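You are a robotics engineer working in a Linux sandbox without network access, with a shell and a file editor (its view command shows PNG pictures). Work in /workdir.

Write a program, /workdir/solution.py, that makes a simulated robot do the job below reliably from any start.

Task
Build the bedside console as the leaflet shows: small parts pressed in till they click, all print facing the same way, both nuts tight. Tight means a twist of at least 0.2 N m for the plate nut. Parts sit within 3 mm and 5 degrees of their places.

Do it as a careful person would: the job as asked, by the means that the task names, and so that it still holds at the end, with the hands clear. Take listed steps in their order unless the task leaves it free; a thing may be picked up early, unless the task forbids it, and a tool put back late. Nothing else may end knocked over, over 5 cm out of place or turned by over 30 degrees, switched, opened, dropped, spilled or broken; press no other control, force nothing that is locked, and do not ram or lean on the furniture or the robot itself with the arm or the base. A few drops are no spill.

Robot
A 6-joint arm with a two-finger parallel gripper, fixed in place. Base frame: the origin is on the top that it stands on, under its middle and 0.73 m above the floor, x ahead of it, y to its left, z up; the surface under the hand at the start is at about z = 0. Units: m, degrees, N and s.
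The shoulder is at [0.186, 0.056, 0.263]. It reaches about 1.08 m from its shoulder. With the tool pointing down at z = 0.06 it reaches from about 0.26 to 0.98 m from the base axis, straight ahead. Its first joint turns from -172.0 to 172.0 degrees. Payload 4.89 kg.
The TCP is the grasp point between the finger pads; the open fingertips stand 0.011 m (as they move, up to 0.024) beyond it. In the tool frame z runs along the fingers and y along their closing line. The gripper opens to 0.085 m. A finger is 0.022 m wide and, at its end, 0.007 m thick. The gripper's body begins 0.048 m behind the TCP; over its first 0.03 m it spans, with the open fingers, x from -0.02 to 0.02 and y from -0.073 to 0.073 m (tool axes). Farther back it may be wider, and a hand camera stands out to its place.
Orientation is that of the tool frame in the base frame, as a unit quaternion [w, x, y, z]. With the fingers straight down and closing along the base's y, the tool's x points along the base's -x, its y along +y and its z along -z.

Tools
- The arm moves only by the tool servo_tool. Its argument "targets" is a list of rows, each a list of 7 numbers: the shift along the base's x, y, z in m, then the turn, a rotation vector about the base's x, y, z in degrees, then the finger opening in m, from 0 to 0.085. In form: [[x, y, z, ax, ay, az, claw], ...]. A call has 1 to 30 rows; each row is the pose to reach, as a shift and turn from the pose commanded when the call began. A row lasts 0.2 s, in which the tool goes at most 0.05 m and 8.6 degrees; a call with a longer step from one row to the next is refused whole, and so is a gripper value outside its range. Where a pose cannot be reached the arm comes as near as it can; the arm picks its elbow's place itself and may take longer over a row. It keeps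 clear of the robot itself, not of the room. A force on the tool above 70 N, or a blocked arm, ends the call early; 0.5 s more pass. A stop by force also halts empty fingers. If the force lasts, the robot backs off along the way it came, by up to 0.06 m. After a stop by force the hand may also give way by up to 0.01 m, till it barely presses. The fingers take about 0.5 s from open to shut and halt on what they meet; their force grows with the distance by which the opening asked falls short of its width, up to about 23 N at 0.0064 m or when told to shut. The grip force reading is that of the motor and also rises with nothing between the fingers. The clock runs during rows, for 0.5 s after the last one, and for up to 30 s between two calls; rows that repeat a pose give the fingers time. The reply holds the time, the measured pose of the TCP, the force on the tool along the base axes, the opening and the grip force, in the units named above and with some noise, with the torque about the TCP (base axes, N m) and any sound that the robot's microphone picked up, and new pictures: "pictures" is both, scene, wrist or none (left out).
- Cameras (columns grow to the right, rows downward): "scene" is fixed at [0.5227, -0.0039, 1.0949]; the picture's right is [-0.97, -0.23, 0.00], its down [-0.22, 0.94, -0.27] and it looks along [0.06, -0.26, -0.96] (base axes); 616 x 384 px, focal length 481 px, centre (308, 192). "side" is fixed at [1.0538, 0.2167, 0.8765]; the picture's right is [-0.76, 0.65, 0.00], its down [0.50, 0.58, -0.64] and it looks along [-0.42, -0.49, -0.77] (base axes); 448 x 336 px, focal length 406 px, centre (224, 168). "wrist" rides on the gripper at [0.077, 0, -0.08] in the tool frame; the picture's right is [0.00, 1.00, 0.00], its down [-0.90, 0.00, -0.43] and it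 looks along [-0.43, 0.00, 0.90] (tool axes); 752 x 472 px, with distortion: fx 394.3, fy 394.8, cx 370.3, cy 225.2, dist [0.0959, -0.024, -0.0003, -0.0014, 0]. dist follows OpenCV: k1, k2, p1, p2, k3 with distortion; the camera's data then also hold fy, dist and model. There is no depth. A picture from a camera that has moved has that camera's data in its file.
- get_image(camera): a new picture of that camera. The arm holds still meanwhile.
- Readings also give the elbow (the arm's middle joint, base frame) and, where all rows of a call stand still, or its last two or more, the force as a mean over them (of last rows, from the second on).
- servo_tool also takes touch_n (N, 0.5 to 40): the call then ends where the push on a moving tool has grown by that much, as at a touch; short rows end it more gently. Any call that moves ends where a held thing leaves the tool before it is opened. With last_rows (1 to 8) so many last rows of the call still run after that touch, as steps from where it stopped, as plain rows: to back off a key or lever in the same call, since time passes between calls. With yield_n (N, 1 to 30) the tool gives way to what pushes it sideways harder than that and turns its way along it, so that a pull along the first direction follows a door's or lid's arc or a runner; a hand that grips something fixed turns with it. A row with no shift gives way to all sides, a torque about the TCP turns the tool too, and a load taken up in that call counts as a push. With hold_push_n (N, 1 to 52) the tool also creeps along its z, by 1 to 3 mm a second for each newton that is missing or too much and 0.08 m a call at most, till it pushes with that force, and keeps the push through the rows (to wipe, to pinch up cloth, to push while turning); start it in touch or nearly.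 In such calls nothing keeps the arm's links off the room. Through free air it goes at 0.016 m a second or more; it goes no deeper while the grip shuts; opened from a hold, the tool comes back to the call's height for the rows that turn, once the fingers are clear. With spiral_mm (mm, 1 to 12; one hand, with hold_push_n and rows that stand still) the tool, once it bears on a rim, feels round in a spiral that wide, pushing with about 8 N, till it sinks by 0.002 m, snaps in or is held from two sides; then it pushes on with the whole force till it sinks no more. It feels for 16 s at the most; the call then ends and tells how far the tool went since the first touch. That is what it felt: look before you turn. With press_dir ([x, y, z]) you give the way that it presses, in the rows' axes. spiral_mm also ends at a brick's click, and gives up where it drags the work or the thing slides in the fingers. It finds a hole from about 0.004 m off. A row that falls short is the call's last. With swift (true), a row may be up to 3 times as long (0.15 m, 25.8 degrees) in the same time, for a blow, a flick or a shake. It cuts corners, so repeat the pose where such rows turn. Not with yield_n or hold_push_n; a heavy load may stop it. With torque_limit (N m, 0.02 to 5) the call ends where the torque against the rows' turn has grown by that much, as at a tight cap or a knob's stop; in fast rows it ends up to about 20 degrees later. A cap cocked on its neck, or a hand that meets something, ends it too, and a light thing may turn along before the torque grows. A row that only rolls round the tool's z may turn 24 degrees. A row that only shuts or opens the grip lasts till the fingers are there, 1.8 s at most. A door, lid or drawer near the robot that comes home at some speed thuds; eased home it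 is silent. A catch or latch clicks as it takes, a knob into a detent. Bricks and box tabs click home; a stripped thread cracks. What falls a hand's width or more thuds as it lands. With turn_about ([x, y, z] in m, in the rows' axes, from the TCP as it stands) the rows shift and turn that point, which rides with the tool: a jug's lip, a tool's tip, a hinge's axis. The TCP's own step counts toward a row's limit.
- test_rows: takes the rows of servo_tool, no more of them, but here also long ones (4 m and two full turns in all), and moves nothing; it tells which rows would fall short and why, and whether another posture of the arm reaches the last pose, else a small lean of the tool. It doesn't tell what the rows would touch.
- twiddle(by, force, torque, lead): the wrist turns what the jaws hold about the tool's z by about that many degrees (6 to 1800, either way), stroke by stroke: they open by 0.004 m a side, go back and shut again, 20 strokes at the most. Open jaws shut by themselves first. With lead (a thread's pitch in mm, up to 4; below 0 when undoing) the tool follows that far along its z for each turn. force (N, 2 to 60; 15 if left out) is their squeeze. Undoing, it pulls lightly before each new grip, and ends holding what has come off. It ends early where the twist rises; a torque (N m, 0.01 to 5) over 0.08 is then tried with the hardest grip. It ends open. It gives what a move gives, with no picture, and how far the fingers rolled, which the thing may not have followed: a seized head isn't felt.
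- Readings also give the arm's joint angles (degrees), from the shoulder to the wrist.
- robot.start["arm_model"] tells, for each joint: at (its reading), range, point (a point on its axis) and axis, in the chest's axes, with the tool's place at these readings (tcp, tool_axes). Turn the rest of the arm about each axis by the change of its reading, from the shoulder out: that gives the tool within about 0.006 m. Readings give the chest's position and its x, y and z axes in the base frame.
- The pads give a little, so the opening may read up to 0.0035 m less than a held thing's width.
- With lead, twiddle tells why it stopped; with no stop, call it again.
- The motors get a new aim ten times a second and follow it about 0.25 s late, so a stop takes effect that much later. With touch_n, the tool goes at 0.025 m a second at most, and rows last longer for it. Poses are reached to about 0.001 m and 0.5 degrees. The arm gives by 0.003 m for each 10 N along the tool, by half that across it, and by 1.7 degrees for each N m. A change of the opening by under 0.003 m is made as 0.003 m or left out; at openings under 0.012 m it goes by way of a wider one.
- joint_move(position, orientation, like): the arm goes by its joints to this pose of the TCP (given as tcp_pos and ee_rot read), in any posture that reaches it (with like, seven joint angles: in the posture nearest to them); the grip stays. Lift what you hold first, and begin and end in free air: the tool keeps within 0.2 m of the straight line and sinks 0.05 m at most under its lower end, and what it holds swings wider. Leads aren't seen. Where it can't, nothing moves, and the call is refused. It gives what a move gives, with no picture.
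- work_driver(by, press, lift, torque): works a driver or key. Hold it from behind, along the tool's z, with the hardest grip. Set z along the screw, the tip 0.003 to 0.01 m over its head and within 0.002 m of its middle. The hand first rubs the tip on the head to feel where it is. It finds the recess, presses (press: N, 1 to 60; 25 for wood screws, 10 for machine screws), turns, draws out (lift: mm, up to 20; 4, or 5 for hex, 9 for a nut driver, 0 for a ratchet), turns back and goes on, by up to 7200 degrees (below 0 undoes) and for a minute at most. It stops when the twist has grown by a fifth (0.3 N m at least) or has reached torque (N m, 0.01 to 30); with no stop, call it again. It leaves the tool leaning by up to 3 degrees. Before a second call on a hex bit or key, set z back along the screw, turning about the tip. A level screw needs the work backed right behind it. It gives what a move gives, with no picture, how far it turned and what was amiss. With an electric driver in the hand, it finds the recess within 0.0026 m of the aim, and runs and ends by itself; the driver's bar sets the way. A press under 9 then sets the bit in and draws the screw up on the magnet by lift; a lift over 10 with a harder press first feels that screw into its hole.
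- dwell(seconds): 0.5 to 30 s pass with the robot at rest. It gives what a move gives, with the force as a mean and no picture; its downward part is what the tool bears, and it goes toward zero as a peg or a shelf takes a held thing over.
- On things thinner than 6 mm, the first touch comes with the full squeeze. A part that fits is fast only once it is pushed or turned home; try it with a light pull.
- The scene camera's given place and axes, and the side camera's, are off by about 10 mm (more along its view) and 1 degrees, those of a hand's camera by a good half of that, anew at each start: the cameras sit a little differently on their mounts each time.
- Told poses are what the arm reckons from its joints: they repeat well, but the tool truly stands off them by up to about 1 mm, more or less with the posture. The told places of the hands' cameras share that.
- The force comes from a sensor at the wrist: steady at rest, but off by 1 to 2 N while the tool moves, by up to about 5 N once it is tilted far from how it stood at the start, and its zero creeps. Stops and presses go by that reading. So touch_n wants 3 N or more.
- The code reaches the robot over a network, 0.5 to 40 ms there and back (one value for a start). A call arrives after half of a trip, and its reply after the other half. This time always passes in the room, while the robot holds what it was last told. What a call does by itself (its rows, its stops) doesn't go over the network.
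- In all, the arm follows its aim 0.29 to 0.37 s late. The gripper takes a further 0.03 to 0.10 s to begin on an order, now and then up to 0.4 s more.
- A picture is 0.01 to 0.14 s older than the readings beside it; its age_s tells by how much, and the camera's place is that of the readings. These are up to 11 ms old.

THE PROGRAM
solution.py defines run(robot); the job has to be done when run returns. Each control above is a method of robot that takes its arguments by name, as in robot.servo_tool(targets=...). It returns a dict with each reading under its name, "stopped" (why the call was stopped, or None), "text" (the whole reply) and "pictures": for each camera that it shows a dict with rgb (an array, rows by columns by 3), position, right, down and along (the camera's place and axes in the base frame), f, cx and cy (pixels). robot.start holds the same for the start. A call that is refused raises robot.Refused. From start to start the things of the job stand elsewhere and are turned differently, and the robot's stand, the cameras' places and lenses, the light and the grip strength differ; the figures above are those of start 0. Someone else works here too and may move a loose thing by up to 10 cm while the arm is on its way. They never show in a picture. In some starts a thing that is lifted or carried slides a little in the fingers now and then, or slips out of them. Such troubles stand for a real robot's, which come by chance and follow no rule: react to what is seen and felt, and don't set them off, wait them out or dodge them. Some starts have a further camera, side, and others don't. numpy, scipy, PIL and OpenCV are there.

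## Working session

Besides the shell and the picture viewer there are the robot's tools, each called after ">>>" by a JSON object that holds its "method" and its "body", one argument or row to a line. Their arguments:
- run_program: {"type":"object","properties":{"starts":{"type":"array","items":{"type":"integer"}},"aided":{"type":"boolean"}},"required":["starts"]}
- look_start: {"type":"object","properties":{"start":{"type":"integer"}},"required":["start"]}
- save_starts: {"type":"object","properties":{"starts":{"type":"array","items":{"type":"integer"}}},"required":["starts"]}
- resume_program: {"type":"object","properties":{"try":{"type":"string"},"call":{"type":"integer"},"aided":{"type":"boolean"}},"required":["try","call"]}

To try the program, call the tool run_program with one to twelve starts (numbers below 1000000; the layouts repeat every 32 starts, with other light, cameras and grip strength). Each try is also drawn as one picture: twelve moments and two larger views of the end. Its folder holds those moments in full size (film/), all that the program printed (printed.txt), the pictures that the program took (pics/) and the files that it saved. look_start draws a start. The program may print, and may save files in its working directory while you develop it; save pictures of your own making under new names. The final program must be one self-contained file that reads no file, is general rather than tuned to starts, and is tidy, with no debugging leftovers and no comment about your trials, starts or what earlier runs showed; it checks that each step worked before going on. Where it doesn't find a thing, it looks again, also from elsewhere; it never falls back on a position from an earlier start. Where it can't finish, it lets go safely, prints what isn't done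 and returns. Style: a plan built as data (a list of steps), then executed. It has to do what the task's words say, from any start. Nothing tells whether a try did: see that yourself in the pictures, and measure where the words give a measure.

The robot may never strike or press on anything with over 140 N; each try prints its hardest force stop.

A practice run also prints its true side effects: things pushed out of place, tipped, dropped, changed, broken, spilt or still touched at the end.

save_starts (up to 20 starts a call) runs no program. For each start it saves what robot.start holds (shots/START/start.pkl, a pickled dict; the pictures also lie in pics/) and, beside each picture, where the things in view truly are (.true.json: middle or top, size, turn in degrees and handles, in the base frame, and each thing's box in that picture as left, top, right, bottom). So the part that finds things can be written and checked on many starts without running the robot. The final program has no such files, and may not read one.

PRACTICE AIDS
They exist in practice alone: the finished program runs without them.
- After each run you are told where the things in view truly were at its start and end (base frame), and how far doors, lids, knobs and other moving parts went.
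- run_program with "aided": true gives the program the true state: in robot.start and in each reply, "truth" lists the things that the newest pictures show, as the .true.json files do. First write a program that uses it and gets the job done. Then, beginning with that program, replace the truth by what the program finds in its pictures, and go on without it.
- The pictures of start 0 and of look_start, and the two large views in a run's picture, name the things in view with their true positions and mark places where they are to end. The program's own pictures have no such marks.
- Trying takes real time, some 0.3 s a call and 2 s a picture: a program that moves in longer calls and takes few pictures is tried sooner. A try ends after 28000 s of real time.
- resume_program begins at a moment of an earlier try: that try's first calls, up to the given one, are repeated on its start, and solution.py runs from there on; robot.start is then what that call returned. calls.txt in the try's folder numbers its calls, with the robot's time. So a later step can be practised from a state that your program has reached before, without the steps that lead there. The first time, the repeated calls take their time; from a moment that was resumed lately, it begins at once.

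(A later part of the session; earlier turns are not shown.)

View /workdir/tmp/m1.png

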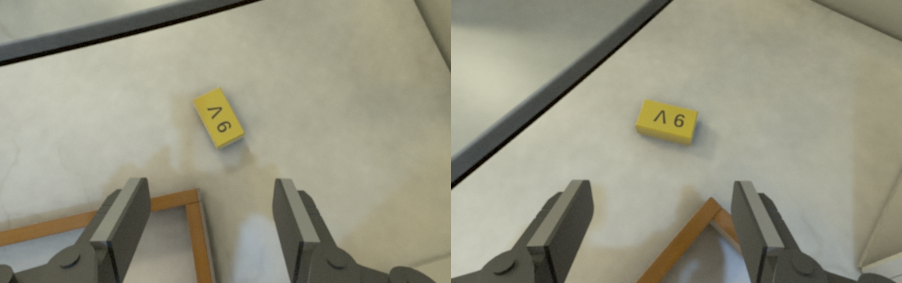

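```bash
cd /workdir && ls && ls src tmp && wc -l src/* && cat src/a_head.py src/b_kit.py
```

```text
body.py
build.py
dev.py
fitgeo.py
lib0.py
lib1.py
mkres.py
montage.py
pics
runs
shots
solution.py
src
start0
tmp
v0.py
src:
a_head.py
b_kit.py
c_camera.py
d_arm.py
e_find.py
f_bench.py
g_work.py
h_mount.py
i_plan.py

tmp:
brief.py
cal0.pkl
cal_008_0.pkl
cal_008_11.pkl
cal_008_15.pkl
cal_008_2.pkl
cal_008_6.pkl
cal_008_8.pkl
chposes.pkl
e1.py
ed.py
geo.pkl
m1.png
m2.png
o1.txt
o2.txt
src_v1
t1.py
t10.py
t11.py
t12.py
t13.py
t14.py
t15.py
t16.py
t17.py
t18.py
t19.py
t2.py
t20.py
t21.py
t22.py
t23.py
t24.py
t25.py
t26.py
t27.py
t28.py
t29.py
t3.py
t30.py
t31.py
t32.py
t33.py
t34.py
t35.py
t36.py
t4.py
t5.py
t6.py
t6b.py
t7.py
t8.py
t9.py
x_dev.py
x_e.py
x_nut.py
x_nut2.py
x_state.py
x_survey.py
x_topple.py
x_try1.py
x_try2.py
  133 src/a_head.py
  218 src/b_kit.py
  244 src/c_camera.py
  245 src/d_arm.py
  351 src/e_find.py
  291 src/f_bench.py
  323 src/g_work.py
  178 src/h_mount.py
   53 src/i_plan.py
 2036 total
"""Builds the bedside console: small parts, surround, face plate, dimmer cap and nuts.

The hand camera is calibrated on the chassis, the loose parts are found by fitting edge
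models to its pictures, and the steps of PLAN are then carried out and checked one by one.
Poses are 4x4 matrices in metres; the kit's drawings are in millimetres.
"""
import contextlib
import functools
import itertools
from dataclasses import dataclass, field

import cv2
import numpy as np
from scipy.spatial.transform import Rotation

MM = 1e-3


class Failure(Exception):
    """The job cannot go on; the text says why."""


class Trouble(Failure):
    """Something did not work out, but may be tried again."""


# ---------------------------------------------------------------- poses

def frame(x=0.0, y=0.0, z=0.0, yaw=0.0):
    """A shift, and a turn about the vertical in degrees."""
    c, s = np.cos(np.radians(yaw)), np.sin(np.radians(yaw))
    return np.array([[c, -s, 0, x], [s, c, 0, y], [0, 0, 1, z], [0, 0, 0, 1.0]])


def twist(six):
    """The pose of a shift and a rotation vector in radians."""
    pose = np.eye(4)
    pose[:3, :3] = cv2.Rodrigues(np.array(six[3:], float))[0]
    pose[:3, 3] = six[:3]
    return pose


def pitched(degrees):
    return twist([0, 0, 0, 0, np.radians(degrees), 0])


def rolled(degrees):
    return twist([0, 0, 0, np.radians(degrees), 0, 0])


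def inverse(pose):
    result = np.eye(4)
    result[:3, :3] = pose[:3, :3].T
    result[:3, 3] = -pose[:3, :3].T @ pose[:3, 3]
    return result


def apply(pose, points):
    return np.asarray(points) @ pose[:3, :3].T + pose[:3, 3]


def raised(pose, height):
    return frame(z=height) @ pose


def turn_between(a, b):
    """The rotation vector in degrees, about the base axes, that takes pose a to pose b."""
    return np.degrees(cv2.Rodrigues(b[:3, :3] @ a[:3, :3].T)[0].ravel())


def distance(a, b):
    return np.linalg.norm(a[:3, 3] - b[:3, 3])


def yaw_of(pose):
    return np.degrees(np.arctan2(pose[1, 0], pose[0, 0]))


def tilt_of(pose):
    """How far the pose's z axis is from pointing up, in degrees."""
    return np.degrees(np.arccos(np.clip(pose[2, 2], -1, 1)))


def wrap(degrees):
    return (degrees + 180) % 360 - 180


def unit(vectors):
    return vectors / (np.linalg.norm(vectors, axis=-1, keepdims=True) + 1e-12)


def box(x0, x1, y0, y1, z0, z1):
    """A box given in millimetres, as its pose and half sizes."""
    low, high = np.array([x0, y0, z0]) * MM, np.array([x1, y1, z1]) * MM
    return frame(*(low + high) / 2), (high - low) / 2


def post(x, y, radius, z0, z1):
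    """Boxes that make up an upright round post, given in millimetres."""
    piece = box(-radius, radius, -0.42 * radius, 0.42 * radius, z0, z1)
    return [placed(frame(x * MM, y * MM, yaw=turn), [piece])[0] for turn in (0, 45, 90, 135)]


def placed(pose, boxes):
    return [(pose @ own, half) for own, half in boxes]


def in_boxes(boxes, points):
    """The points in each box's own axes, by box, axis and point, and the boxes' half sizes."""
    poses = np.array([pose for pose, _ in boxes])
    halves = np.array([half for _, half in boxes])
    return poses[:, :3, :3].transpose(0, 2, 1) @ (points.T - poses[:, :3, 3:]), halves[..., None]


def clearance(balls, boxes):
    """The least gap between balls (rows of x, y, z, radius) and boxes."""
    if not boxes:
        return np.inf
    local, half = in_boxes(boxes, balls[:, :3])
    out = np.abs(local) - half
    gaps = np.linalg.norm(np.maximum(out, 0), axis=1) + np.minimum(out.max(1), 0)
    return (gaps - balls[:, 3]).min()


def hidden(points, eye, boxes):
    """Which points have a box between them and the eye."""
    if not boxes or not len(points):
        return np.zeros(len(points), bool)
    start, half = in_boxes(boxes, points + 2.5 * MM * unit(eye - points))
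    ray = in_boxes(boxes, eye[None])[0] - start + 1e-12
    first, second = (-half - start) / ray, (half - start) / ray
    enter, leave = np.minimum(first, second).max(1), np.maximum(first, second).min(1)
    return ((enter < leave) & (leave > 0) & (enter < 1)).any(0)
# ---------------------------------------------------------------- the kit

# An edge model has a row for each sample: its place, the edge's direction, the normals of the
# two faces that meet there, the way to its brighter side if known, and whether it shows only
# as an outline.
PLACE, ALONG, FACE_A, FACE_B, BRIGHT, OUTLINE = (
    slice(0, 3), slice(3, 6), slice(6, 9), slice(9, 12), slice(12, 15), 15)
NORMAL, COLOUR = slice(3, 6), slice(6, 9)   # the same for a colour sample, after its place
UP = np.array([0.0, 0.0, 1.0])


def edge(start, end, face_a, face_b, step, bright=(0, 0, 0), outline=False):
    length = np.linalg.norm(end - start)
    count = max(1, int(length / step))
    return [np.r_[(start + (end - start) * (k + 1) / (count + 1)) * MM, (end - start) / length,
                  face_a, face_b, bright, outline] for k in range(count)]


def oblong(width, depth, z, x=0.0, y=0.0):
    return np.array([[x + u * width / 2, y + v * depth / 2, z]
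                     for u, v in ((-1, -1), (1, -1), (1, 1), (-1, 1))])


def circle(diameter, z, step=15):
    angles = np.radians(np.arange(0, 360, step))
    return np.c_[diameter / 2 * np.cos(angles), diameter / 2 * np.sin(angles), np.full(len(angles), z)]


def loft(rings, step=3.0):
    """The edges of a solid through these rings, from the lowest up."""
    count = len(rings[0])
    sides = [unit(np.cross(np.roll(low, -1, 0) - low, high - low))
             for low, high in zip(rings, rings[1:])]
    faces = [np.tile(-UP, (count, 1))] + sides + [np.tile(UP, (count, 1))]
    rows = []
    for level, ring in enumerate(rings):
        for k in range(count):
            rows += edge(ring[k - 1], ring[k], faces[level][k - 1], faces[level + 1][k - 1], step)
            if level < len(sides) and rings[level + 1][k, 2] - ring[k, 2] > step:
                rows += edge(ring[k], rings[level + 1][k], sides[level][k - 1], sides[level][k],
                             step, outline=count > 4)
    return rows


def rim(ring, step, facing=0, bright=0):
    """A level ring of edges. It shows where its outer (facing 1) or inner (-1) wall does, or
    from anywhere above (0), and is brighter outside (bright 1) or inside (-1)."""
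    rows = []
    for start, end in zip(np.roll(ring, 1, 0), ring):
        out = unit(np.cross(end - start, UP))
        face = unit(facing * out - 0.08 * UP) if facing else UP
        rows += edge(start, end, face, face, step, bright * out)
    return rows


def edges_at(pose, edges):
    """An edge model brought to a pose."""
    turned = edges[:, :OUTLINE].reshape(-1, 5, 3) @ pose[:3, :3].T
    turned[:, 0] += pose[:3, 3]
    return np.c_[turned.reshape(-1, OUTLINE), edges[:, OUTLINE]]


def walls(width, depth, thickness, z0, z1, x=0.0, y=0.0):
    """Four boxes round an opening."""
    x0, x1, y0, y1 = x - width / 2, x + width / 2, y - depth / 2, y + depth / 2
    return [box(x0 - thickness, x1 + thickness, y0 - thickness, y0, z0, z1),
            box(x0 - thickness, x1 + thickness, y1, y1 + thickness, z0, z1),
            box(x0 - thickness, x0, y0, y1, z0, z1), box(x1, x1 + thickness, y0, y1, z0, z1)]


def spots(ring, normal, colour):
    """Colour samples on a level face, as rows of place, normal and colour."""
    middle = ring.mean(0)
    places = (ring + np.roll(ring, 1, 0)) / 2 if len(ring) == 4 else ring[len(ring) // 8::len(ring) // 4]
    return [np.r_[(0.6 * place + 0.4 * middle) * MM, normal, colour]
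            for place in (middle, *places, *ring[::len(ring) // 4])]


def solid(colour, *rings):
    """A piece of a part: its edges, its colour samples and its bounds."""
    low, high = max(zip(rings, rings[1:]), key=lambda pair: (pair[1] - pair[0])[:, 2].max())
    skin = spots(rings[0], -UP, colour) + spots(rings[-1], UP, colour)
    for k in range(0, len(low), 1 if len(low) == 4 else 2):
        normal = unit(np.cross(low[k] - low[k - 1], high[k] - low[k]))
        for u, v in itertools.product((0.25, 0.75) if len(low) == 4 else (0.5,), (0.3, 0.7)):
            level = (1 - v) * low + v * high
            skin.append(np.r_[(u * level[k] + (1 - u) * level[k - 1]) * MM, normal, colour])
    return loft(rings), skin, np.vstack(rings)


def mark(colour, ring, bright=0):
    """A flat piece on top of a part."""
    return rim(ring, 3, 0, bright), spots(ring, UP, colour), ring


def housing(colour, width, depth, top):
    """A block that is bevelled at both ends."""
    return solid(colour, oblong(width - 1.7, depth - 1.7, 0), oblong(width, depth, 1.5),
                 oblong(width, depth, top - 1.5), oblong(width - 1.7, depth - 1.7, top))


def rails(colour, edges, ring):
    """The only piece of a large part: these edges, and colour samples along a ring on its top."""
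    return edges, [np.r_[row[PLACE], UP, colour] for row in rim(ring, 8)], ring


@dataclass(eq=False)
class Kind:
    """A kind of part. Its own axes: x as its print reads, z up from the middle of its foot.
    Colours are given with the room's as (1, 1, 1)."""
    name: str
    size: tuple             # width, depth and height in mm
    top: float              # height of its top face in mm
    grip: float             # height of the fingertips in mm
    colour: tuple           # as seen from straight above
    pieces: list            # later ones cover the earlier
    symmetry: int = 360     # turns by this many degrees change nothing; 0 for a round part
    label: tuple = None     # x, y, width and depth of some print, and the axis across its strokes
    boxes: list = None

    def __post_init__(self):
        width, depth, height = self.size
        self.large = width > 100
        self.edges = np.vstack([edges for edges, _, _ in self.pieces])
        self.skin = np.zeros((0, 9))
        for _, skin, bounds in self.pieces:
            places = self.skin[:, PLACE] / MM
            covered = ((places > bounds.min(0) - 1) & (places < bounds.max(0) + 1)).all(1)
            self.skin = np.vstack([self.skin[~covered], skin])
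        self.skin = self.skin[(self.skin[:, NORMAL] @ UP > -0.9) | (self.skin[:, PLACE] @ UP < MM)]
        self.boxes = self.boxes or [box(-width / 2, width / 2, -depth / 2, depth / 2, 0, height)]
        self.centre = np.array([0, 0, self.top / 2 * MM])
        self.hull = self.edges[:, PLACE]

    def rests(self):
        """The part lying flat over the origin: upright, on each of its sides, and upside down."""
        for turn in (np.eye(4), pitched(90), pitched(-90), rolled(90), rolled(-90), rolled(180)):
            x, y, _ = apply(turn, self.centre)
            yield frame(-x, -y, -apply(turn, self.hull)[:, 2].min()) @ turn


def switch(name, colour):
    rocker = oblong(17, 26, 32.3, 0, 3.6)
    return Kind(name, (22, 36, 38), 33, 12, 1.15 * np.array(colour) + 0.1,
                [housing(colour, 22, 36, 32.3), mark(PALE, oblong(19.4, 7, 32.5, 0, -13)),
                 solid(colour, rocker, rocker + np.outer([0.7, 0.7, 5.4, 5.4], UP))],
                label=(0, -13.5, 13, 3.5, 0),
                boxes=[box(-11, 11, -18, 18, 0, 32.3), box(-8.5, 8.5, 0, 17, 32.3, 37.7)])


PALE, DARK, BRASS = (1.0, 1.04, 1.14), (0.17, 0.18, 0.2), (0.7, 0.58, 0.25)
TEAK, GILT = (0.77, 0.5, 0.25), (0.95, 0.9, 0.5)
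DECK, RIM_TOP, STUD_TOP, STUD_X = 16.0, 24.3, 57.0, 126.5
SOCKETS = {  # x, y, width and depth on the chassis, and the colour of the socket's floor
    "clock module": (-83, 35, 60, 32, (60, 62, 70)),
    "charging module": (-32, 35, 22, 32, (170, 175, 175)),
    "block battery": (12, 35, 46, 26, (165, 150, 35)),
    "left relay": (56, 35, 19, 28, (165, 100, 45)),
    "right relay": (85, 35, 19, 28, (165, 100, 45)),
    "white switch": (-101, -33, 22, 36, (170, 175, 185)),
    "blue switch": (-65, -33, 22, 36, (35, 70, 160)),
    "red switch": (-29, -33, 22, 36, (150, 35, 40)),
    "green switch": (7, -33, 22, 36, (35, 125, 70)),
    "dimmer module": (54, -33, 36, 36, (170, 175, 175)),
    "fuse": (100, -33, 19, 9, (90, 45, 130)),
}
WINDOWS = [SOCKETS[name][:4] for name in SOCKETS if name.endswith(("module", "switch"))]

CHASSIS_EDGES = np.array(
    rim(oblong(298.3, 135, DECK), 12, -1, 1)
    + [row for x, y, w, d, _ in SOCKETS.values()
       for row in rim(oblong(w + 6.6, d + 6.6, DECK, x, y), 6, 1, 1)
       + rim(oblong(w + 3.7, d + 3.7, RIM_TOP, x, y), 6, -1, 1)
       + rim(oblong(w + 1.3, d + 1.3, DECK, x, y), 6, -1, -1)])
SOCKET_WALLS = [wall for x, y, w, d, _ in SOCKETS.values()
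                for wall in walls(w + 1.3, d + 1.3, 2.6, DECK, RIM_TOP, x, y)]
CHASSIS_BOXES = [box(-150, 150, -68, 68, 0, DECK), box(-119, 116, -55, 55, DECK, RIM_TOP)] + [
    box(x - 4, x + 4, -4, 4, DECK, STUD_TOP) for x in (-STUD_X, STUD_X)]

FUSE = Kind("fuse", (19, 9, 23), 22.5, 10, (0.88, 0.56, 1.2),
            [solid((0.6, 0.6, 0.6), oblong(18.4, 8.6, 0), oblong(18.4, 8.6, 8)),
             solid((0.6, 0.33, 0.8), oblong(18.8, 9, 8), oblong(18.8, 9, 21.5), oblong(17.4, 7.6, 22.6))],
            180)
BATTERY = Kind("block battery", (46, 26, 18), 17.3, 10, (1.28, 1.09, 0.35),
               [housing((1.0, 0.85, 0.28), 46, 25.8, 17.3)], label=(-7.5, 0, 6, 12, 1))
RELAY = Kind("relay", (19, 28, 24), 23.5, 10, (1.2, 0.7, 0.28),
             [solid(DARK, oblong(17.2, 26.2, 0), oblong(18.8, 27.8, 1.5), oblong(18.8, 27.8, 5.4)),
              solid((0.9, 0.5, 0.18), oblong(17.6, 26.6, 5.4), oblong(17.4, 26.4, 23.3))], 180)
CLOCK = Kind("clock module", (60, 32, 36), 35, 12, (0.65, 0.73, 0.72),
             [housing((0.22, 0.24, 0.27), 60, 32, 35.1),
              mark((0.65, 0.73, 0.7), oblong(50.8, 19.5, 35.4, 0, 2.5), -1)], label=(0, -12, 34, 3, 0))
CHARGER = Kind("charging module", (22, 32, 36), 35, 12, PALE,
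               [housing(PALE, 22, 32, 35.2), mark(DARK, oblong(13, 5.5, 35.3, 0, 9), 1),
                mark(DARK, oblong(13, 5.5, 35.3), 1)], label=(0, 9, 8, 9, 1))
DIMMER = Kind("dimmer module", (36, 36, 44), 32.5, 12, (1.3, 1.35, 1.6),
              [housing(PALE, 36, 36, 32.5),
               solid((0.85, 0.85, 0.9), circle(5.8, 32.5, step=45), circle(5.6, 43.2, step=45))],
              90, boxes=[box(-18, 18, -18, 18, 0, 32.5), box(-3, 3, -3, 3, 32.5, 44)])
WHITE = switch("white switch", PALE)
BLUE = switch("blue switch", (0.28, 0.5, 1.1))
RED = switch("red switch", (0.9, 0.3, 0.33))
GREEN = switch("green switch", (0.3, 0.7, 0.45))
CAP = Kind("dimmer cap", (30, 30, 17), 16.5, 4, (1.15, 1.02, 0.6),
           [solid(DARK, circle(30, 0), circle(30, 14), circle(26.5, 16.5)),
            mark((1.05, 0.9, 0.5), circle(20.6, 16.8), -1)], 0)
NUT = Kind("plate nut", (27, 27, 20), 15, 3, (0.85, 0.73, 0.37),
           [solid(BRASS, circle(26, 0), circle(26, 14)), solid(BRASS, circle(21, 14), circle(18.2, 17.5))], 0)
SURROUND = Kind("teak surround", (300, 136, 26), 25, 14, TEAK,
                [rails(TEAK, loft([oblong(300.3, 136.2, 0), oblong(300.3, 136.2, 25.3)], 10)
                       + rim(oblong(281.4, 117, 25.3), 10) + rim(oblong(281.4, 117, 0), 10, -1),
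                       oblong(290.5, 126.5, 25.3))],
                180, boxes=walls(281, 117, 9.5, 0, 26))
PLATE = Kind("face plate", (300, 136, 24), 3, 8, GILT,
             [rails(GILT, rim(oblong(300, 136, 3), 10)
                    + [row for x, y, w, d in WINDOWS for z, facing in ((3, 1), (0, -1))
                       for row in rim(oblong(w + 2.4, d + 2.4, z, x, y), 5, facing)],
                    oblong(280, 120, 3))],
             boxes=[box(-150, 150, -68, 68, 0, 3), box(-44, 44, -2, 6, 3, 24)])
```

```bash
cd /workdir && cat src/d_arm.py
```

```text
# ---------------------------------------------------------------- the arm's shape and reach

FIRST_JOINT = np.array([0.06, 0.0, 0.263])
UPPER_ARM, FOREARM = 0.425, 0.392
STAND_BOXES = ([box(-110, 160, -215, 135, 55, 105)] + post(-70, -170, 31, 105, 1000)
               + post(60, 0, 80, 105, 150) + post(60, 0, 66, 150, 330))


def tool_pose(point, yaw, lean=0.0, side=0.0):
    """The tool at a point, pointing down with its camera on the side opposite `yaw`, then
    tipped toward `yaw` and sideways."""
    return frame(*point, yaw) @ rolled(side) @ pitched(180 - lean)


def heading(tool):
    return np.degrees(np.arctan2(-tool[0, 1], tool[1, 1]))


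def bearing(pose):
    """Direction in degrees and distance of a pose from the first joint."""
    x, y = pose[:2, 3] - FIRST_JOINT[:2]
    return np.degrees(np.arctan2(y, x)), np.hypot(x, y)


def posture(tool):
    """The first and the last joint's angles and balls round the links; None if out of reach."""
    wrist = tool[:3, 3] - 0.242 * tool[:3, 2]
    x, y, _ = wrist - FIRST_JOINT
    if np.hypot(x, y) < 0.15:
        return None
    swing = np.arctan2(y, x) - np.arcsin(0.134 / np.hypot(x, y))
    ahead = np.array([np.cos(swing), np.sin(swing), 0])
    left = np.array([-ahead[1], ahead[0], 0])
    pivot = unit(np.cross(left, tool[:3, 2]))
    roll = np.degrees(np.arctan2(-pivot @ tool[:3, 1], pivot @ tool[:3, 0]))
    knuckle = wrist + 0.1 * pivot
    out, up = (knuckle - FIRST_JOINT) @ ahead, knuckle[2] - FIRST_JOINT[2]
    span = np.hypot(out, up)
    if not 0.135 < span < 0.808 or out < 0 or abs(roll) > 172 or abs(swing) > np.radians(165):
        return None
    rise = np.arctan2(up, out) + np.arccos(
        (span ** 2 + UPPER_ARM ** 2 - FOREARM ** 2) / (2 * UPPER_ARM * span))
    elbow = FIRST_JOINT + UPPER_ARM * (np.cos(rise) * ahead + np.sin(rise) * UP)
    links = [(elbow + 0.138 * left, elbow - 0.01 * left, 0.065, 3),
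             (elbow + 0.007 * left, knuckle - 0.127 * left, 0.048, 12),
             (knuckle - 0.145 * left, knuckle, 0.05, 5), (knuckle + 0.015 * pivot, wrist, 0.05, 4),
             (wrist - 0.015 * tool[:3, 2], wrist + 0.1 * tool[:3, 2], 0.048, 4)]
    balls = np.vstack([np.c_[np.linspace(a, b, count), np.full(count, radius)]
                       for a, b, radius, count in links])
    return np.degrees(swing), roll, balls


@functools.lru_cache(maxsize=None)
def hand_balls(opening):
    """Balls round the fingers, their linkage, the gripper's body and the camera."""
    gap, tip = opening / 2, finger_length(opening)
    side = [(x, gap + 0.0035, tip - 0.003 - z, 0.0035)
            for x in (-0.008, -0.003, 0.003, 0.008) for z in np.arange(0, 0.034, 0.0055)]
    side += [(x, gap + 0.007 + z / 7, tip - z, 0.004)
             for x in (-0.004, 0.004) for z in np.arange(0.007, 0.034, 0.006)]
    side += [(x, gap + y, tip - 0.046, 0.012) for x in (-0.008, 0.008) for y in (0.012, 0.026)]
    side += [(0, y, -0.062, 0.018) for y in (0.01, 0.035, 0.056)]
    body = [(0, 0, z, 0.042) for z in (-0.09, -0.115, -0.14)]
    body += [(0.083, 0, -0.092, 0.024), (0.055, 0, -0.11, 0.022), (-0.045, 0, -0.09, 0.026)]
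    return np.array(side + [(x, -y, z, r) for x, y, z, r in side] + body)


def balls_in(boxes):
    """Balls that fill boxes."""
    rows = []
    for pose, half in boxes:
        radius = max(half.min(), 0.005)
        axes = [np.linspace(-max(h - radius, 0), max(h - radius, 0), int(h / max(radius, 0.01)) + 1)
                for h in half]
        rows += [(*apply(pose, point), radius) for point in itertools.product(*axes)]
    return np.array(rows)


def balls_at(pose, balls):
    return np.c_[apply(pose, balls[:, :3]), balls[:, 3]]


def room_for(tool, carried, obstacles):
    """The least gap to the obstacles of the balls that the tool carries and, less a further
    allowance, of the arm; negative in a collision or out of reach."""
    arm = posture(tool)
    if arm is None:
        return -1.0
    balls = np.vstack([balls_at(tool, carried), arm[2] + [0, 0, 0, 0.008]])
    return min(clearance(balls, obstacles), (balls[:, 2] - balls[:, 3]).min() + 0.002)


def between(start, goal, share):
    pose = twist([0, 0, 0, *np.radians(turn_between(start, goal)) * share]) @ start
    pose[:3, 3] = start[:3, 3] + share * (goal[:3, 3] - start[:3, 3])
    return pose


def line(start, goal, pace=0.04, turn_pace=7.0):
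    """Poses along the straight way to a goal, at most one pace apart."""
    turn = np.linalg.norm(turn_between(start, goal))
    count = int(max(distance(start, goal) / pace, turn / turn_pace)) + 1
    return [between(start, goal, (k + 1) / count) for k in range(count)]


def polar(tool):
    """A tool pose as bearing, distance, height, heading, lean and sideways lean."""
    lean, side = np.degrees([np.arctan2(-tool[2, 0], -tool[2, 2]), np.arcsin(tool[2, 1])])
    return np.array([*bearing(tool), tool[2, 3], heading(tool), lean, side])


def from_polar(direction, radius, height, *angles):
    x, y, _ = FIRST_JOINT + apply(frame(yaw=direction), [radius, 0, 0])
    return tool_pose((x, y, height), *angles)


def sweep(start, goal, speed):
    """Poses on an arc round the first joint, the hand turning the way that its joint allows."""
    (swing_a, roll_a, _), (swing_b, roll_b, _) = posture(start), posture(goal)
    first = polar(start)
    change = polar(goal) - first
    turn = swing_b - swing_a - (roll_b - roll_a)
    change[3] = turn + wrap(change[3] - turn)
    length = np.linalg.norm([np.radians(change[0]) * (first[1] + max(change[1], 0)), *change[1:3]])
    count = int(max(length / 0.042, np.linalg.norm(change[3:]) / 7.0) / speed) + 1
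    return [from_polar(*first + share * change) for share in np.linspace(0, 1, count + 1)[1:-1]] + [goal]


def lifted(tool, height):
    """The tool brought up to a height, drawn in or pushed out as far as its reach demands."""
    direction, radius, z, *angles = polar(tool)
    for shift in sorted(np.arange(-0.2, 0.1, 0.01), key=abs):
        pose = from_polar(direction, radius + shift, max(z, height), *angles)
        if posture(pose):
            return pose
    return None


def route(start, goal, carried, obstacles, speed=1.0):
    """A free way between two poses over the lowest height that has one, or None."""
    least = min(0.012, *(room_for(end, carried, obstacles) for end in (start, goal))) - 0.002
    for_arm = min(0.02, *(room_for(end, carried[:0], obstacles) for end in (start, goal))) - 0.002
    padded = carried + [0, 0, 0, 0.02 - for_arm]
    for height in (0.0, 0.07, 0.085, 0.1, 0.115, 0.13, 0.16, 0.2, 0.28, 0.36, 0.44):
        first, last = lifted(start, height), lifted(goal, height)
        if first is None or last is None or not posture(goal):
            continue
        across = sweep(first, last, speed)
        if any(room_for(pose, padded, obstacles) < for_arm for pose in across):
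            continue
        up, down = line(start, first, 0.04 * speed), line(last, goal, 0.03 * speed)
        if all(room_for(pose, carried, obstacles) >= least for pose in up[:-1] + down[:-1]):
            poses = [start] + up + across + down
            return [b for a, b in zip(poses, poses[1:]) if np.abs(a - b).max() > 1e-6] or [goal]
    return None


# ---------------------------------------------------------------- moving the arm

class Arm:
    """Sends poses to the robot and keeps its last readings."""

    def __init__(self, robot):
        self.robot, self.sounds = robot, ""
        self.read(robot.start)
        self.aim, self.opening = self.pose, min(self.width, 0.085)

    def read(self, reply):
        self.reply = reply
        w, *axis = unit(np.array(reply["ee_rot"], float))
        turn = unit(np.array(axis)) * 2 * np.arctan2(np.linalg.norm(axis), w)
        self.pose = twist([*reply["tcp_pos"], *turn])
        self.width = reply["grip_width"]
        self.force, self.torque = np.array(reply["contact_force"]), np.array(reply["torque"])
        self.sounds += "".join(row for row in reply["text"].splitlines() if row.startswith("heard"))
        return reply

    def rows(self, poses):
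        rows, last = [], np.zeros(3)
        for pose in poses:
            turn = turn_between(self.aim, pose)
            last = min(turn, turn - 360 * unit(turn), key=lambda way: np.linalg.norm(way - last))
            rows.append([*map(float, pose[:3, 3] - self.aim[:3, 3]), *map(float, last),
                         float(self.opening)])
        return rows

    def can_reach(self, poses):
        spaced = poses[::-1][::len(poses) // 20 + 1][::-1]
        return not self.robot.test_rows(targets=self.rows(spaced)).get("would fall short")

    def send(self, poses, **options):
        """One call through these poses; tells why it stopped early, if it did."""
        try:
            reply = self.read(self.robot.servo_tool(targets=self.rows(poses), **options))
        except self.robot.Refused as refusal:
            raise Trouble(f"a move was refused: {refusal}") from refusal
        self.aim = self.pose if reply["stopped"] else poses[-1]
        return reply["stopped"]

    def follow(self, poses):
        """Goes through free air."""
        for first in range(0, len(poses), 22):
            stopped = self.send(poses[first:first + 22])
            if stopped:
                raise Trouble(stopped)
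        self.settle(poses[-1], 2 * MM, 1.0)
        if distance(self.pose, poses[-1]) > 5 * MM:
            raise Trouble("the arm fell short of its goal")

    def settle(self, goal, within=0.5 * MM, degrees=0.4):
        """Corrects the pose in free air till the readings agree with the goal."""
        for _ in range(5):
            off, turn = distance(self.pose, goal), np.linalg.norm(turn_between(self.pose, goal))
            if off < within and turn < degrees:
                return
            far = distance(self.pose, self.aim) > 1.3 * MM
            self.aim = self.pose if far else between(self.aim, self.pose, 0.5)
            stopped = self.send(line(self.aim, goal, 0.02, 4)[:20] + [goal])
            if stopped:
                raise Trouble(stopped)

    def go(self, goal, pace=0.03):
        self.follow(line(self.aim, goal, pace))

    def feel(self, goal, force):
        """Goes gently toward a goal; tells whether something was in the way."""
        return bool(self.send(line(self.aim, goal, 0.004), touch_n=force))

    def set_fingers(self, opening):
        self.opening = min(opening, 0.085)
        self.send([self.aim])

    def push(self, force, rows=1, **options):
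        """Pushes along the tool till it sinks no more, and takes the load off again."""
        self.send([self.aim] * rows, hold_push_n=force, **options)
        reached = self.pose
        if not self.reply["stopped"]:
            self.aim = reached @ frame(z=0.32 * MM * max(0.0, -self.force @ reached[:3, 2]))
            self.send(line(self.aim, reached, 0.005))

    def picture(self):
        self.send([self.aim], pictures="wrist")
        return self.reply["pictures"]["wrist"]
```

```bash
cd /workdir && cat src/g_work.py
```

```text
# ---------------------------------------------------------------- grips

STEEPEST = 70       # the most that the tool leans, in degrees


@dataclass
class Grip:
    """A way to hold a part: the tool's pose in the part's axes, the width between the fingers,
    and how much of that is lost as they shut and turn the part square."""
    pose: np.ndarray
    width: float
    cost: float = 0.0
    askew: float = 0.0

    def load(self, kind):
        """Balls round the held part, in the tool's axes."""
        return balls_in(placed(inverse(self.pose), kind.boxes))

    def slant(self, pose):
        """How far the tool leans when the part has this pose."""
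        return 180 - tilt_of(pose @ self.pose)


def pinch(kind, x, y, turn, width, lean=0.0, cost=0.0):
    """A grip from above at a place on a part, given in mm, with the tool turned and leaning."""
    slant = np.radians(abs(lean))
    tips = 5 + 11 * np.sin(slant) if lean else kind.grip
    hold = max(tips, 0.65 * min(kind.size[2], 26))
    back = finger_length(width * MM) - (hold - tips) / np.cos(slant) * MM
    tool = tool_pose(np.array([x, y, hold]) * MM, turn, lean) @ frame(z=-back)
    return Grip(tool, width * MM, cost)


def straight_grips(kind):
    """The grips with which a part can be mounted."""
    width, depth, _ = kind.size
    if kind is SURROUND:
        return [pinch(kind, x, y, turn, 9.5, cost=abs(x) / 20)
                for x in (0, -6, 6) for y in (-63.3, 63.3) for turn in (0, 180)]
    if kind is PLATE:
        return [pinch(kind, 0, 2, turn, 8) for turn in (0, 180)]
    if not kind.symmetry:
        return [pinch(kind, 0, 0, turn, width) for turn in range(0, 360, 20)]
    return [pinch(kind, 0, 0, turn, width if turn % 180 else depth, cost=0.3 * bool(turn % 180))
            for turn in (0, 90, 180, 270)]


def edge_grips(kind):
    """The grips with which a large part can be moved out of an awkward place."""
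    if kind is SURROUND:
        places = ([(x, y, 0, 9.5) for x in (0, -60, 60, -110, 110) for y in (-63.3, 63.3)]
                  + [(x, 0, 90, 9.5) for x in (-145.3, 145.3)])
    else:
        places = [(x, 2, 0, 8) for x in (0, -18, 18, -34, 34)]
    return [pinch(kind, x, y, turn + half, across, lean, abs(x) / 100)
            for x, y, turn, across in places for half in (0, 180)
            for lean in (0, 15, -15, 30, -30, 45, -45)]


def body_grips(kind, pose):
    """The grips on a small part, whichever way it lies."""
    width, depth, _ = kind.size
    turns, skews = np.arange(0, 360, 90), (0, 14, -14, 28, -28) if tilt_of(pose) < 3 else (0,)
    if not kind.symmetry:
        level = np.degrees(np.arctan2(pose[2, 1], pose[2, 0]))
        turns, skews = level + np.arange(0, 360, 20 if abs(pose[2, 2]) > 0.9 else 180), (0,)
    grips = []
    for turn, skew, lean in itertools.product(turns, skews, range(-180, 180, 12)):
        across, along = (width, depth) if turn % 180 else (depth, width)
        spanned = np.abs(frame(yaw=skew)[0, :2]) @ (across, along)
        extent = np.abs(pitched(lean)[0, [0, 2]]) @ (kind.top, along) / 2
        for cost, tips in ((0, 5), (0.4, 0), (1.2, min(-3, 9 - extent))):
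            back = finger_length(across * MM) - tips * MM
            grips.append(Grip(tool_pose(kind.centre, turn + skew, lean) @ frame(z=-back), spanned * MM,
                              cost + abs(skew) / 14, (spanned - across) * MM))
    return [grip for grip in grips if grip.slant(pose) < STEEPEST]


# ---------------------------------------------------------------- taking and putting down

class Hand:
    """Takes parts, carries them and puts them down."""

    def __init__(self, arm, bench):
        self.arm, self.bench = arm, bench
        self.held = self.grip = None

    def room_at(self, part, pose, grip, spare):
        """The least gap to other things while the hand comes to a part at a pose, open by
        `spare` more than its width, and shuts on it."""
        obstacles, tool = self.bench.obstacles(part), pose @ grip.pose
        opened, shut = (hand_balls(round(grip.width + more, 3)) for more in (spare, 0))
        room = room_for(tool, opened, obstacles)
        if room > 0:
            room = min(room, room_for(tool, shut, obstacles),
                       *(room_for(tool @ frame(z=-back), opened, obstacles) for back in (0.02, 0.045, 0.08)))
        return room

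    def ways_to_take(self, part, pose, grips):
        """The grips that have room at a pose, each with its cost and its opening."""
        ways = []
        for grip in grips:
            for spare in (0.016, 0.01, 0.006):
                room = self.room_at(part, pose, grip, spare)
                if room > 0.002 or room < -0.01:
                    break
            if room > 0.0005:
                cost = (grip.cost + grip.slant(pose) / 40 + 60 * (0.016 - spare)
                        + 200 * max(0, 0.006 - room))
                ways.append((cost, grip, grip.width + spare))
        return sorted(ways, key=lambda way: way[0])

    def can_carry(self, part, grip, start, goal):
        balls = np.vstack([hand_balls(round(grip.width, 3)), grip.load(part.kind)])
        return any(route(start @ grip.pose, goal @ frame(yaw=turn) @ grip.pose, balls,
                         self.bench.obstacles(part)) for turn in (0, 180)[:1 + (part.kind is SURROUND)])

    def ways_to_mount(self, part, pose, seat):
        """Grip, opening and final pose for each way from a pose to the seat, the best first."""
        kind, ways = part.kind, []
        if tilt_of(pose) > 3:
            return []
        for cost, grip, opening in self.ways_to_take(part, pose, straight_grips(kind)):
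            tool = pose @ grip.pose
            if kind.large and not self.can_carry(part, grip, pose, raised(seat, 0.05)):
                continue
            for turn in range(0, 360, kind.symmetry or 45):
                final = seat @ frame(yaw=turn)
                room = self.room_at(part, raised(final, 0.008 * (kind is NUT)), grip, 0.004)
                if room > (-0.002 if kind is SURROUND else 0):
                    rolls = posture(tool)[1], posture(final @ grip.pose)[1]
                    ways.append((cost + 200 * max(0, 0.005 - room) + abs(rolls[1] - rolls[0]) / 600
                                 + max(0, max(map(abs, rolls)) - 155) / 20, grip, opening, final))
        return [way[1:] for way in sorted(ways, key=lambda way: way[0])]

    def grasp(self, part, grip, opening):
        """Looks at a part from close by and grips it; False if there is no way there."""
        arm, planned = self.arm, part.pose
        tool = planned @ grip.pose
        if not self.bench.travel(tool @ frame(z=-0.08), beyond=[tool]):
            return False
        arm.set_fingers(max(opening, 0.06))
        self.bench.review(part)
        if self.bench.lost() or not alike(part.kind, part.pose, planned):
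            raise Trouble("things are not where they were")
        tool, arm.opening = part.pose @ grip.pose, opening
        above = tool @ frame(z=-(max(part.kind.size[2], 30) + 4) * MM)
        arm.follow(line(arm.aim, above, 0.015) + [above])
        arm.settle(above, 0.8 * MM, 0.8)
        if arm.feel(tool, 6):
            part.lose(part.pose)
            raise Trouble("the fingers met something on their way down")
        arm.settle(tool, 0.8 * MM, 0.8)
        arm.set_fingers(0)
        if not -0.0036 - grip.askew < arm.width - grip.width < 0.002:
            arm.set_fingers(opening)
            part.lose(part.pose)
            raise Trouble("the fingers did not close on it as they should")
        self.held, self.grip, arm.sounds = part, Grip(grip.pose, arm.width), ""
        return True

    def is_empty(self):
        return self.arm.width < 0.004 or self.arm.opening > 0

    def held_pose(self):
        return self.arm.pose @ inverse(self.grip.pose)

    def feel(self, goal, force):
        """Goes gently toward a goal with the held part; tells whether something was in the way."""
        touched = self.arm.feel(goal, force)
        if self.is_empty():
            raise Trouble("it slipped out of the fingers")
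        return touched

    def is_fast(self):
        """Tries with a light pull whether the held part is fast on the console."""
        start, pose = self.arm.aim, self.held_pose()
        if (pose[2, 3] > STUD_TOP * MM
                or not overlaps(self.held.kind, pose, placed(self.bench.chassis, CHASSIS_BOXES[:1]))
                or not self.feel(raised(start, 0.014), 5)):
            return False
        self.arm.send(line(self.arm.aim, start, 0.004))
        return True

    def carry(self, pose):
        """Carries the held part to a pose."""
        kind = self.held.kind
        if not self.bench.travel(pose @ self.grip.pose, self.grip.load(kind), self.held,
                                 0.5 if kind.large else 0.85):
            raise Trouble("there is no way to carry it")

    def release(self, pose, spare=0.005):
        """Lets go of the held part, which stays at a pose, and draws the hand back."""
        self.held.pose, self.held = pose, None
        self.arm.set_fingers(self.grip.width + spare)
        self.withdraw()

    def withdraw(self):
        arm = self.arm
        arm.send(line(arm.aim, arm.aim @ frame(z=-0.03), 0.007))
        above = lifted(arm.aim, arm.aim[2, 3] + 0.04)
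        if above is not None:
            arm.go(above)

    def let_go(self):
        """Lets go of the held part, which then has to be sought again."""
        part = self.held
        part.lose(self.held_pose())
        self.release(None, 0.008)

    def lower_and_leave(self, expected=None):
        """Lowers the held part till it touches and leaves it there, in an expected pose or not."""
        for _ in range(4):
            height = apply(self.held_pose(), self.held.kind.hull)[:, 2].min() - self.bench.chassis[2, 3]
            if height < -0.002 or self.feel(raised(self.arm.aim, -min(height + 0.003, 0.1)), 4):
                break
        if expected is None:
            self.let_go()
        else:
            self.release(expected, 0.01)

    def set_down(self, pose, certain=False):
        """Carries the held part to a pose on the table and leaves it there."""
        self.carry(raised(pose, 0.022))
        self.lower_and_leave(pose if certain else None)

    def free_places(self, part, rest, near, keep_free):
        """Poses in which a part lies at ease on the table, the nearest to a pose first."""
        x, y = np.mgrid[-0.36:0.37:0.03, -0.3:0.13:0.03]
        spots = apply(self.bench.chassis, np.c_[x.ravel(), y.ravel(), 0 * x.ravel()])
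        obstacles, body = self.bench.obstacles(part) + list(keep_free), balls_in(part.kind.boxes)
        turns = sorted(range(-180, 180, 30), key=abs)
        for spot in sorted(spots, key=lambda spot: np.linalg.norm(spot - near[:3, 3])):
            if 0.38 < bearing(frame(*spot))[1] < 0.8 and clearance(np.array([[*spot, 0.03]]), obstacles) > 0:
                for turn in turns:
                    place = frame(*spot, yaw_of(near) + turn) @ rest
                    if clearance(balls_at(place, body), obstacles) > 0.028:
                        yield place

    def place_for(self, part, pose, grip, rest, keep_free=()):
        """A free place to which the hand can take a part from a pose to leave it lying so, and
        where it can take it again from above; None if there is none."""
        places = (place for place in itertools.islice(self.free_places(part, rest, pose, keep_free), 150)
                  if self.room_at(part, place, grip, 0.01) > 0.002
                  and (tilt_of(rest) or self.ways_to_take(part, place, straight_grips(part.kind))))
        return next((place for place in itertools.islice(places, 12)
                     if self.can_carry(part, grip, pose, raised(place, 0.022))), None)

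    def move_aside(self, part, keep_free=()):
        """Puts a part on a free place of the table, upright if the hand can turn it so far."""
        kind, upright = part.kind, tilt_of(part.pose) < 3
        grips = ([grip for grip in edge_grips(kind) if not grip.cost] if kind.large
                 else body_grips(kind, part.pose))
        ways = self.ways_to_take(part, part.pose, grips)
        for rest in itertools.islice(kind.rests(), 1 if kind.large or upright else 5):
            able = [way for way in ways if way[1].slant(rest) < STEEPEST]
            for _, grip, opening in sorted(able, key=lambda way: way[0] + way[1].slant(rest) / 40)[:10]:
                place = self.place_for(part, part.pose, grip, rest, keep_free)
                if place is not None and self.grasp(part, grip, opening):
                    self.set_down(place, upright and not grip.askew)
                    return True
        return False

    def clear_round(self, part):
        """Moves the nearest loose small part out of the way of another."""
        margin = 0.2 if part.kind.large else 0.11
        zone = [(pose, half + margin) for pose, half in placed(part.pose, part.kind.boxes)]
        gaps = {other: clearance(np.array([[*other.pose[:3, 3], 0]]), zone) for other in self.bench.parts
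                if other.pose is not None and not (other is part or other.mounted or other.kind.large)}
        return any(self.move_aside(other, zone) for other in sorted(gaps, key=gaps.get) if gaps[other] < 0)

    def slide(self, part, seat):
        """Slides a large part over the table to a place from which it can be mounted."""
        obstacles, body = self.bench.obstacles(part), balls_in(part.kind.boxes)
        ways = self.ways_to_take(part, part.pose, edge_grips(part.kind))[:12]

        def is_free(pose):
            return ((np.abs(apply(inverse(self.bench.chassis), pose[:3, 3])[:2]) < (0.38, 0.28)).all()
                    and all(clearance(balls_at(raised(pose, z), body), obstacles) > 0.005 for z in (0, 0.07)))

        for length, direction, turn in itertools.product(np.arange(0.03, 0.25, 0.02), range(0, 360, 10),
                                                         (0, 15, -15)):
            place = frame(*apply(frame(yaw=direction), [length, 0, 0])) @ part.pose @ frame(yaw=turn)
            if not (is_free(place) and self.ways_to_mount(part, place, seat)):
                continue
            for _, grip, opening in ways:
                balls = np.vstack([hand_balls(round(opening, 3)), grip.load(part.kind)])
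                if (all(room_for(raised(pose, 0.004) @ grip.pose, balls, obstacles) > 0
                        for pose in line(part.pose, place, 0.01, 2)) and self.grasp(part, grip, opening)):
                    self.arm.follow([pose @ grip.pose for pose in line(part.pose, place, 0.01, 2)])
                    self.lower_and_leave(place)
                    return True
        return False

    def take(self, part, seat):
        """Takes a part so that it can go on its seat and gives the pose in which it is to end;
        or, if it lies too awkwardly for that, puts it in a better place and gives None."""
        for grip, opening, final in self.ways_to_mount(part, part.pose, seat)[:12]:
            if self.can_carry(part, grip, part.pose, raised(final, 0.04)) and self.grasp(part, grip, opening):
                return final
        on_table = part.pose[2, 3] < 0.005 and tilt_of(part.pose) < 3
        if (part.kind.large and on_table and self.slide(part, seat) or self.move_aside(part)
                or self.clear_round(part)):
            return None
        part.lose(part.pose)
        raise Trouble("no grip reaches it")

    def recover(self):
        """Gets the hand empty and clear after something has gone wrong."""
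        part = self.held
        if part and not self.is_empty() and not self.is_fast():
            place = self.place_for(part, self.held_pose(), self.grip, np.eye(4))
            with contextlib.suppress(Trouble):
                if place is not None and self.grip.slant(place) < STEEPEST:
                    self.carry(raised(place, 0.022))
            if not self.is_empty():
                self.lower_and_leave()
        if self.held:
            self.let_go()
        elif self.arm.aim[2, 3] < 0.1:
            self.withdraw()
```

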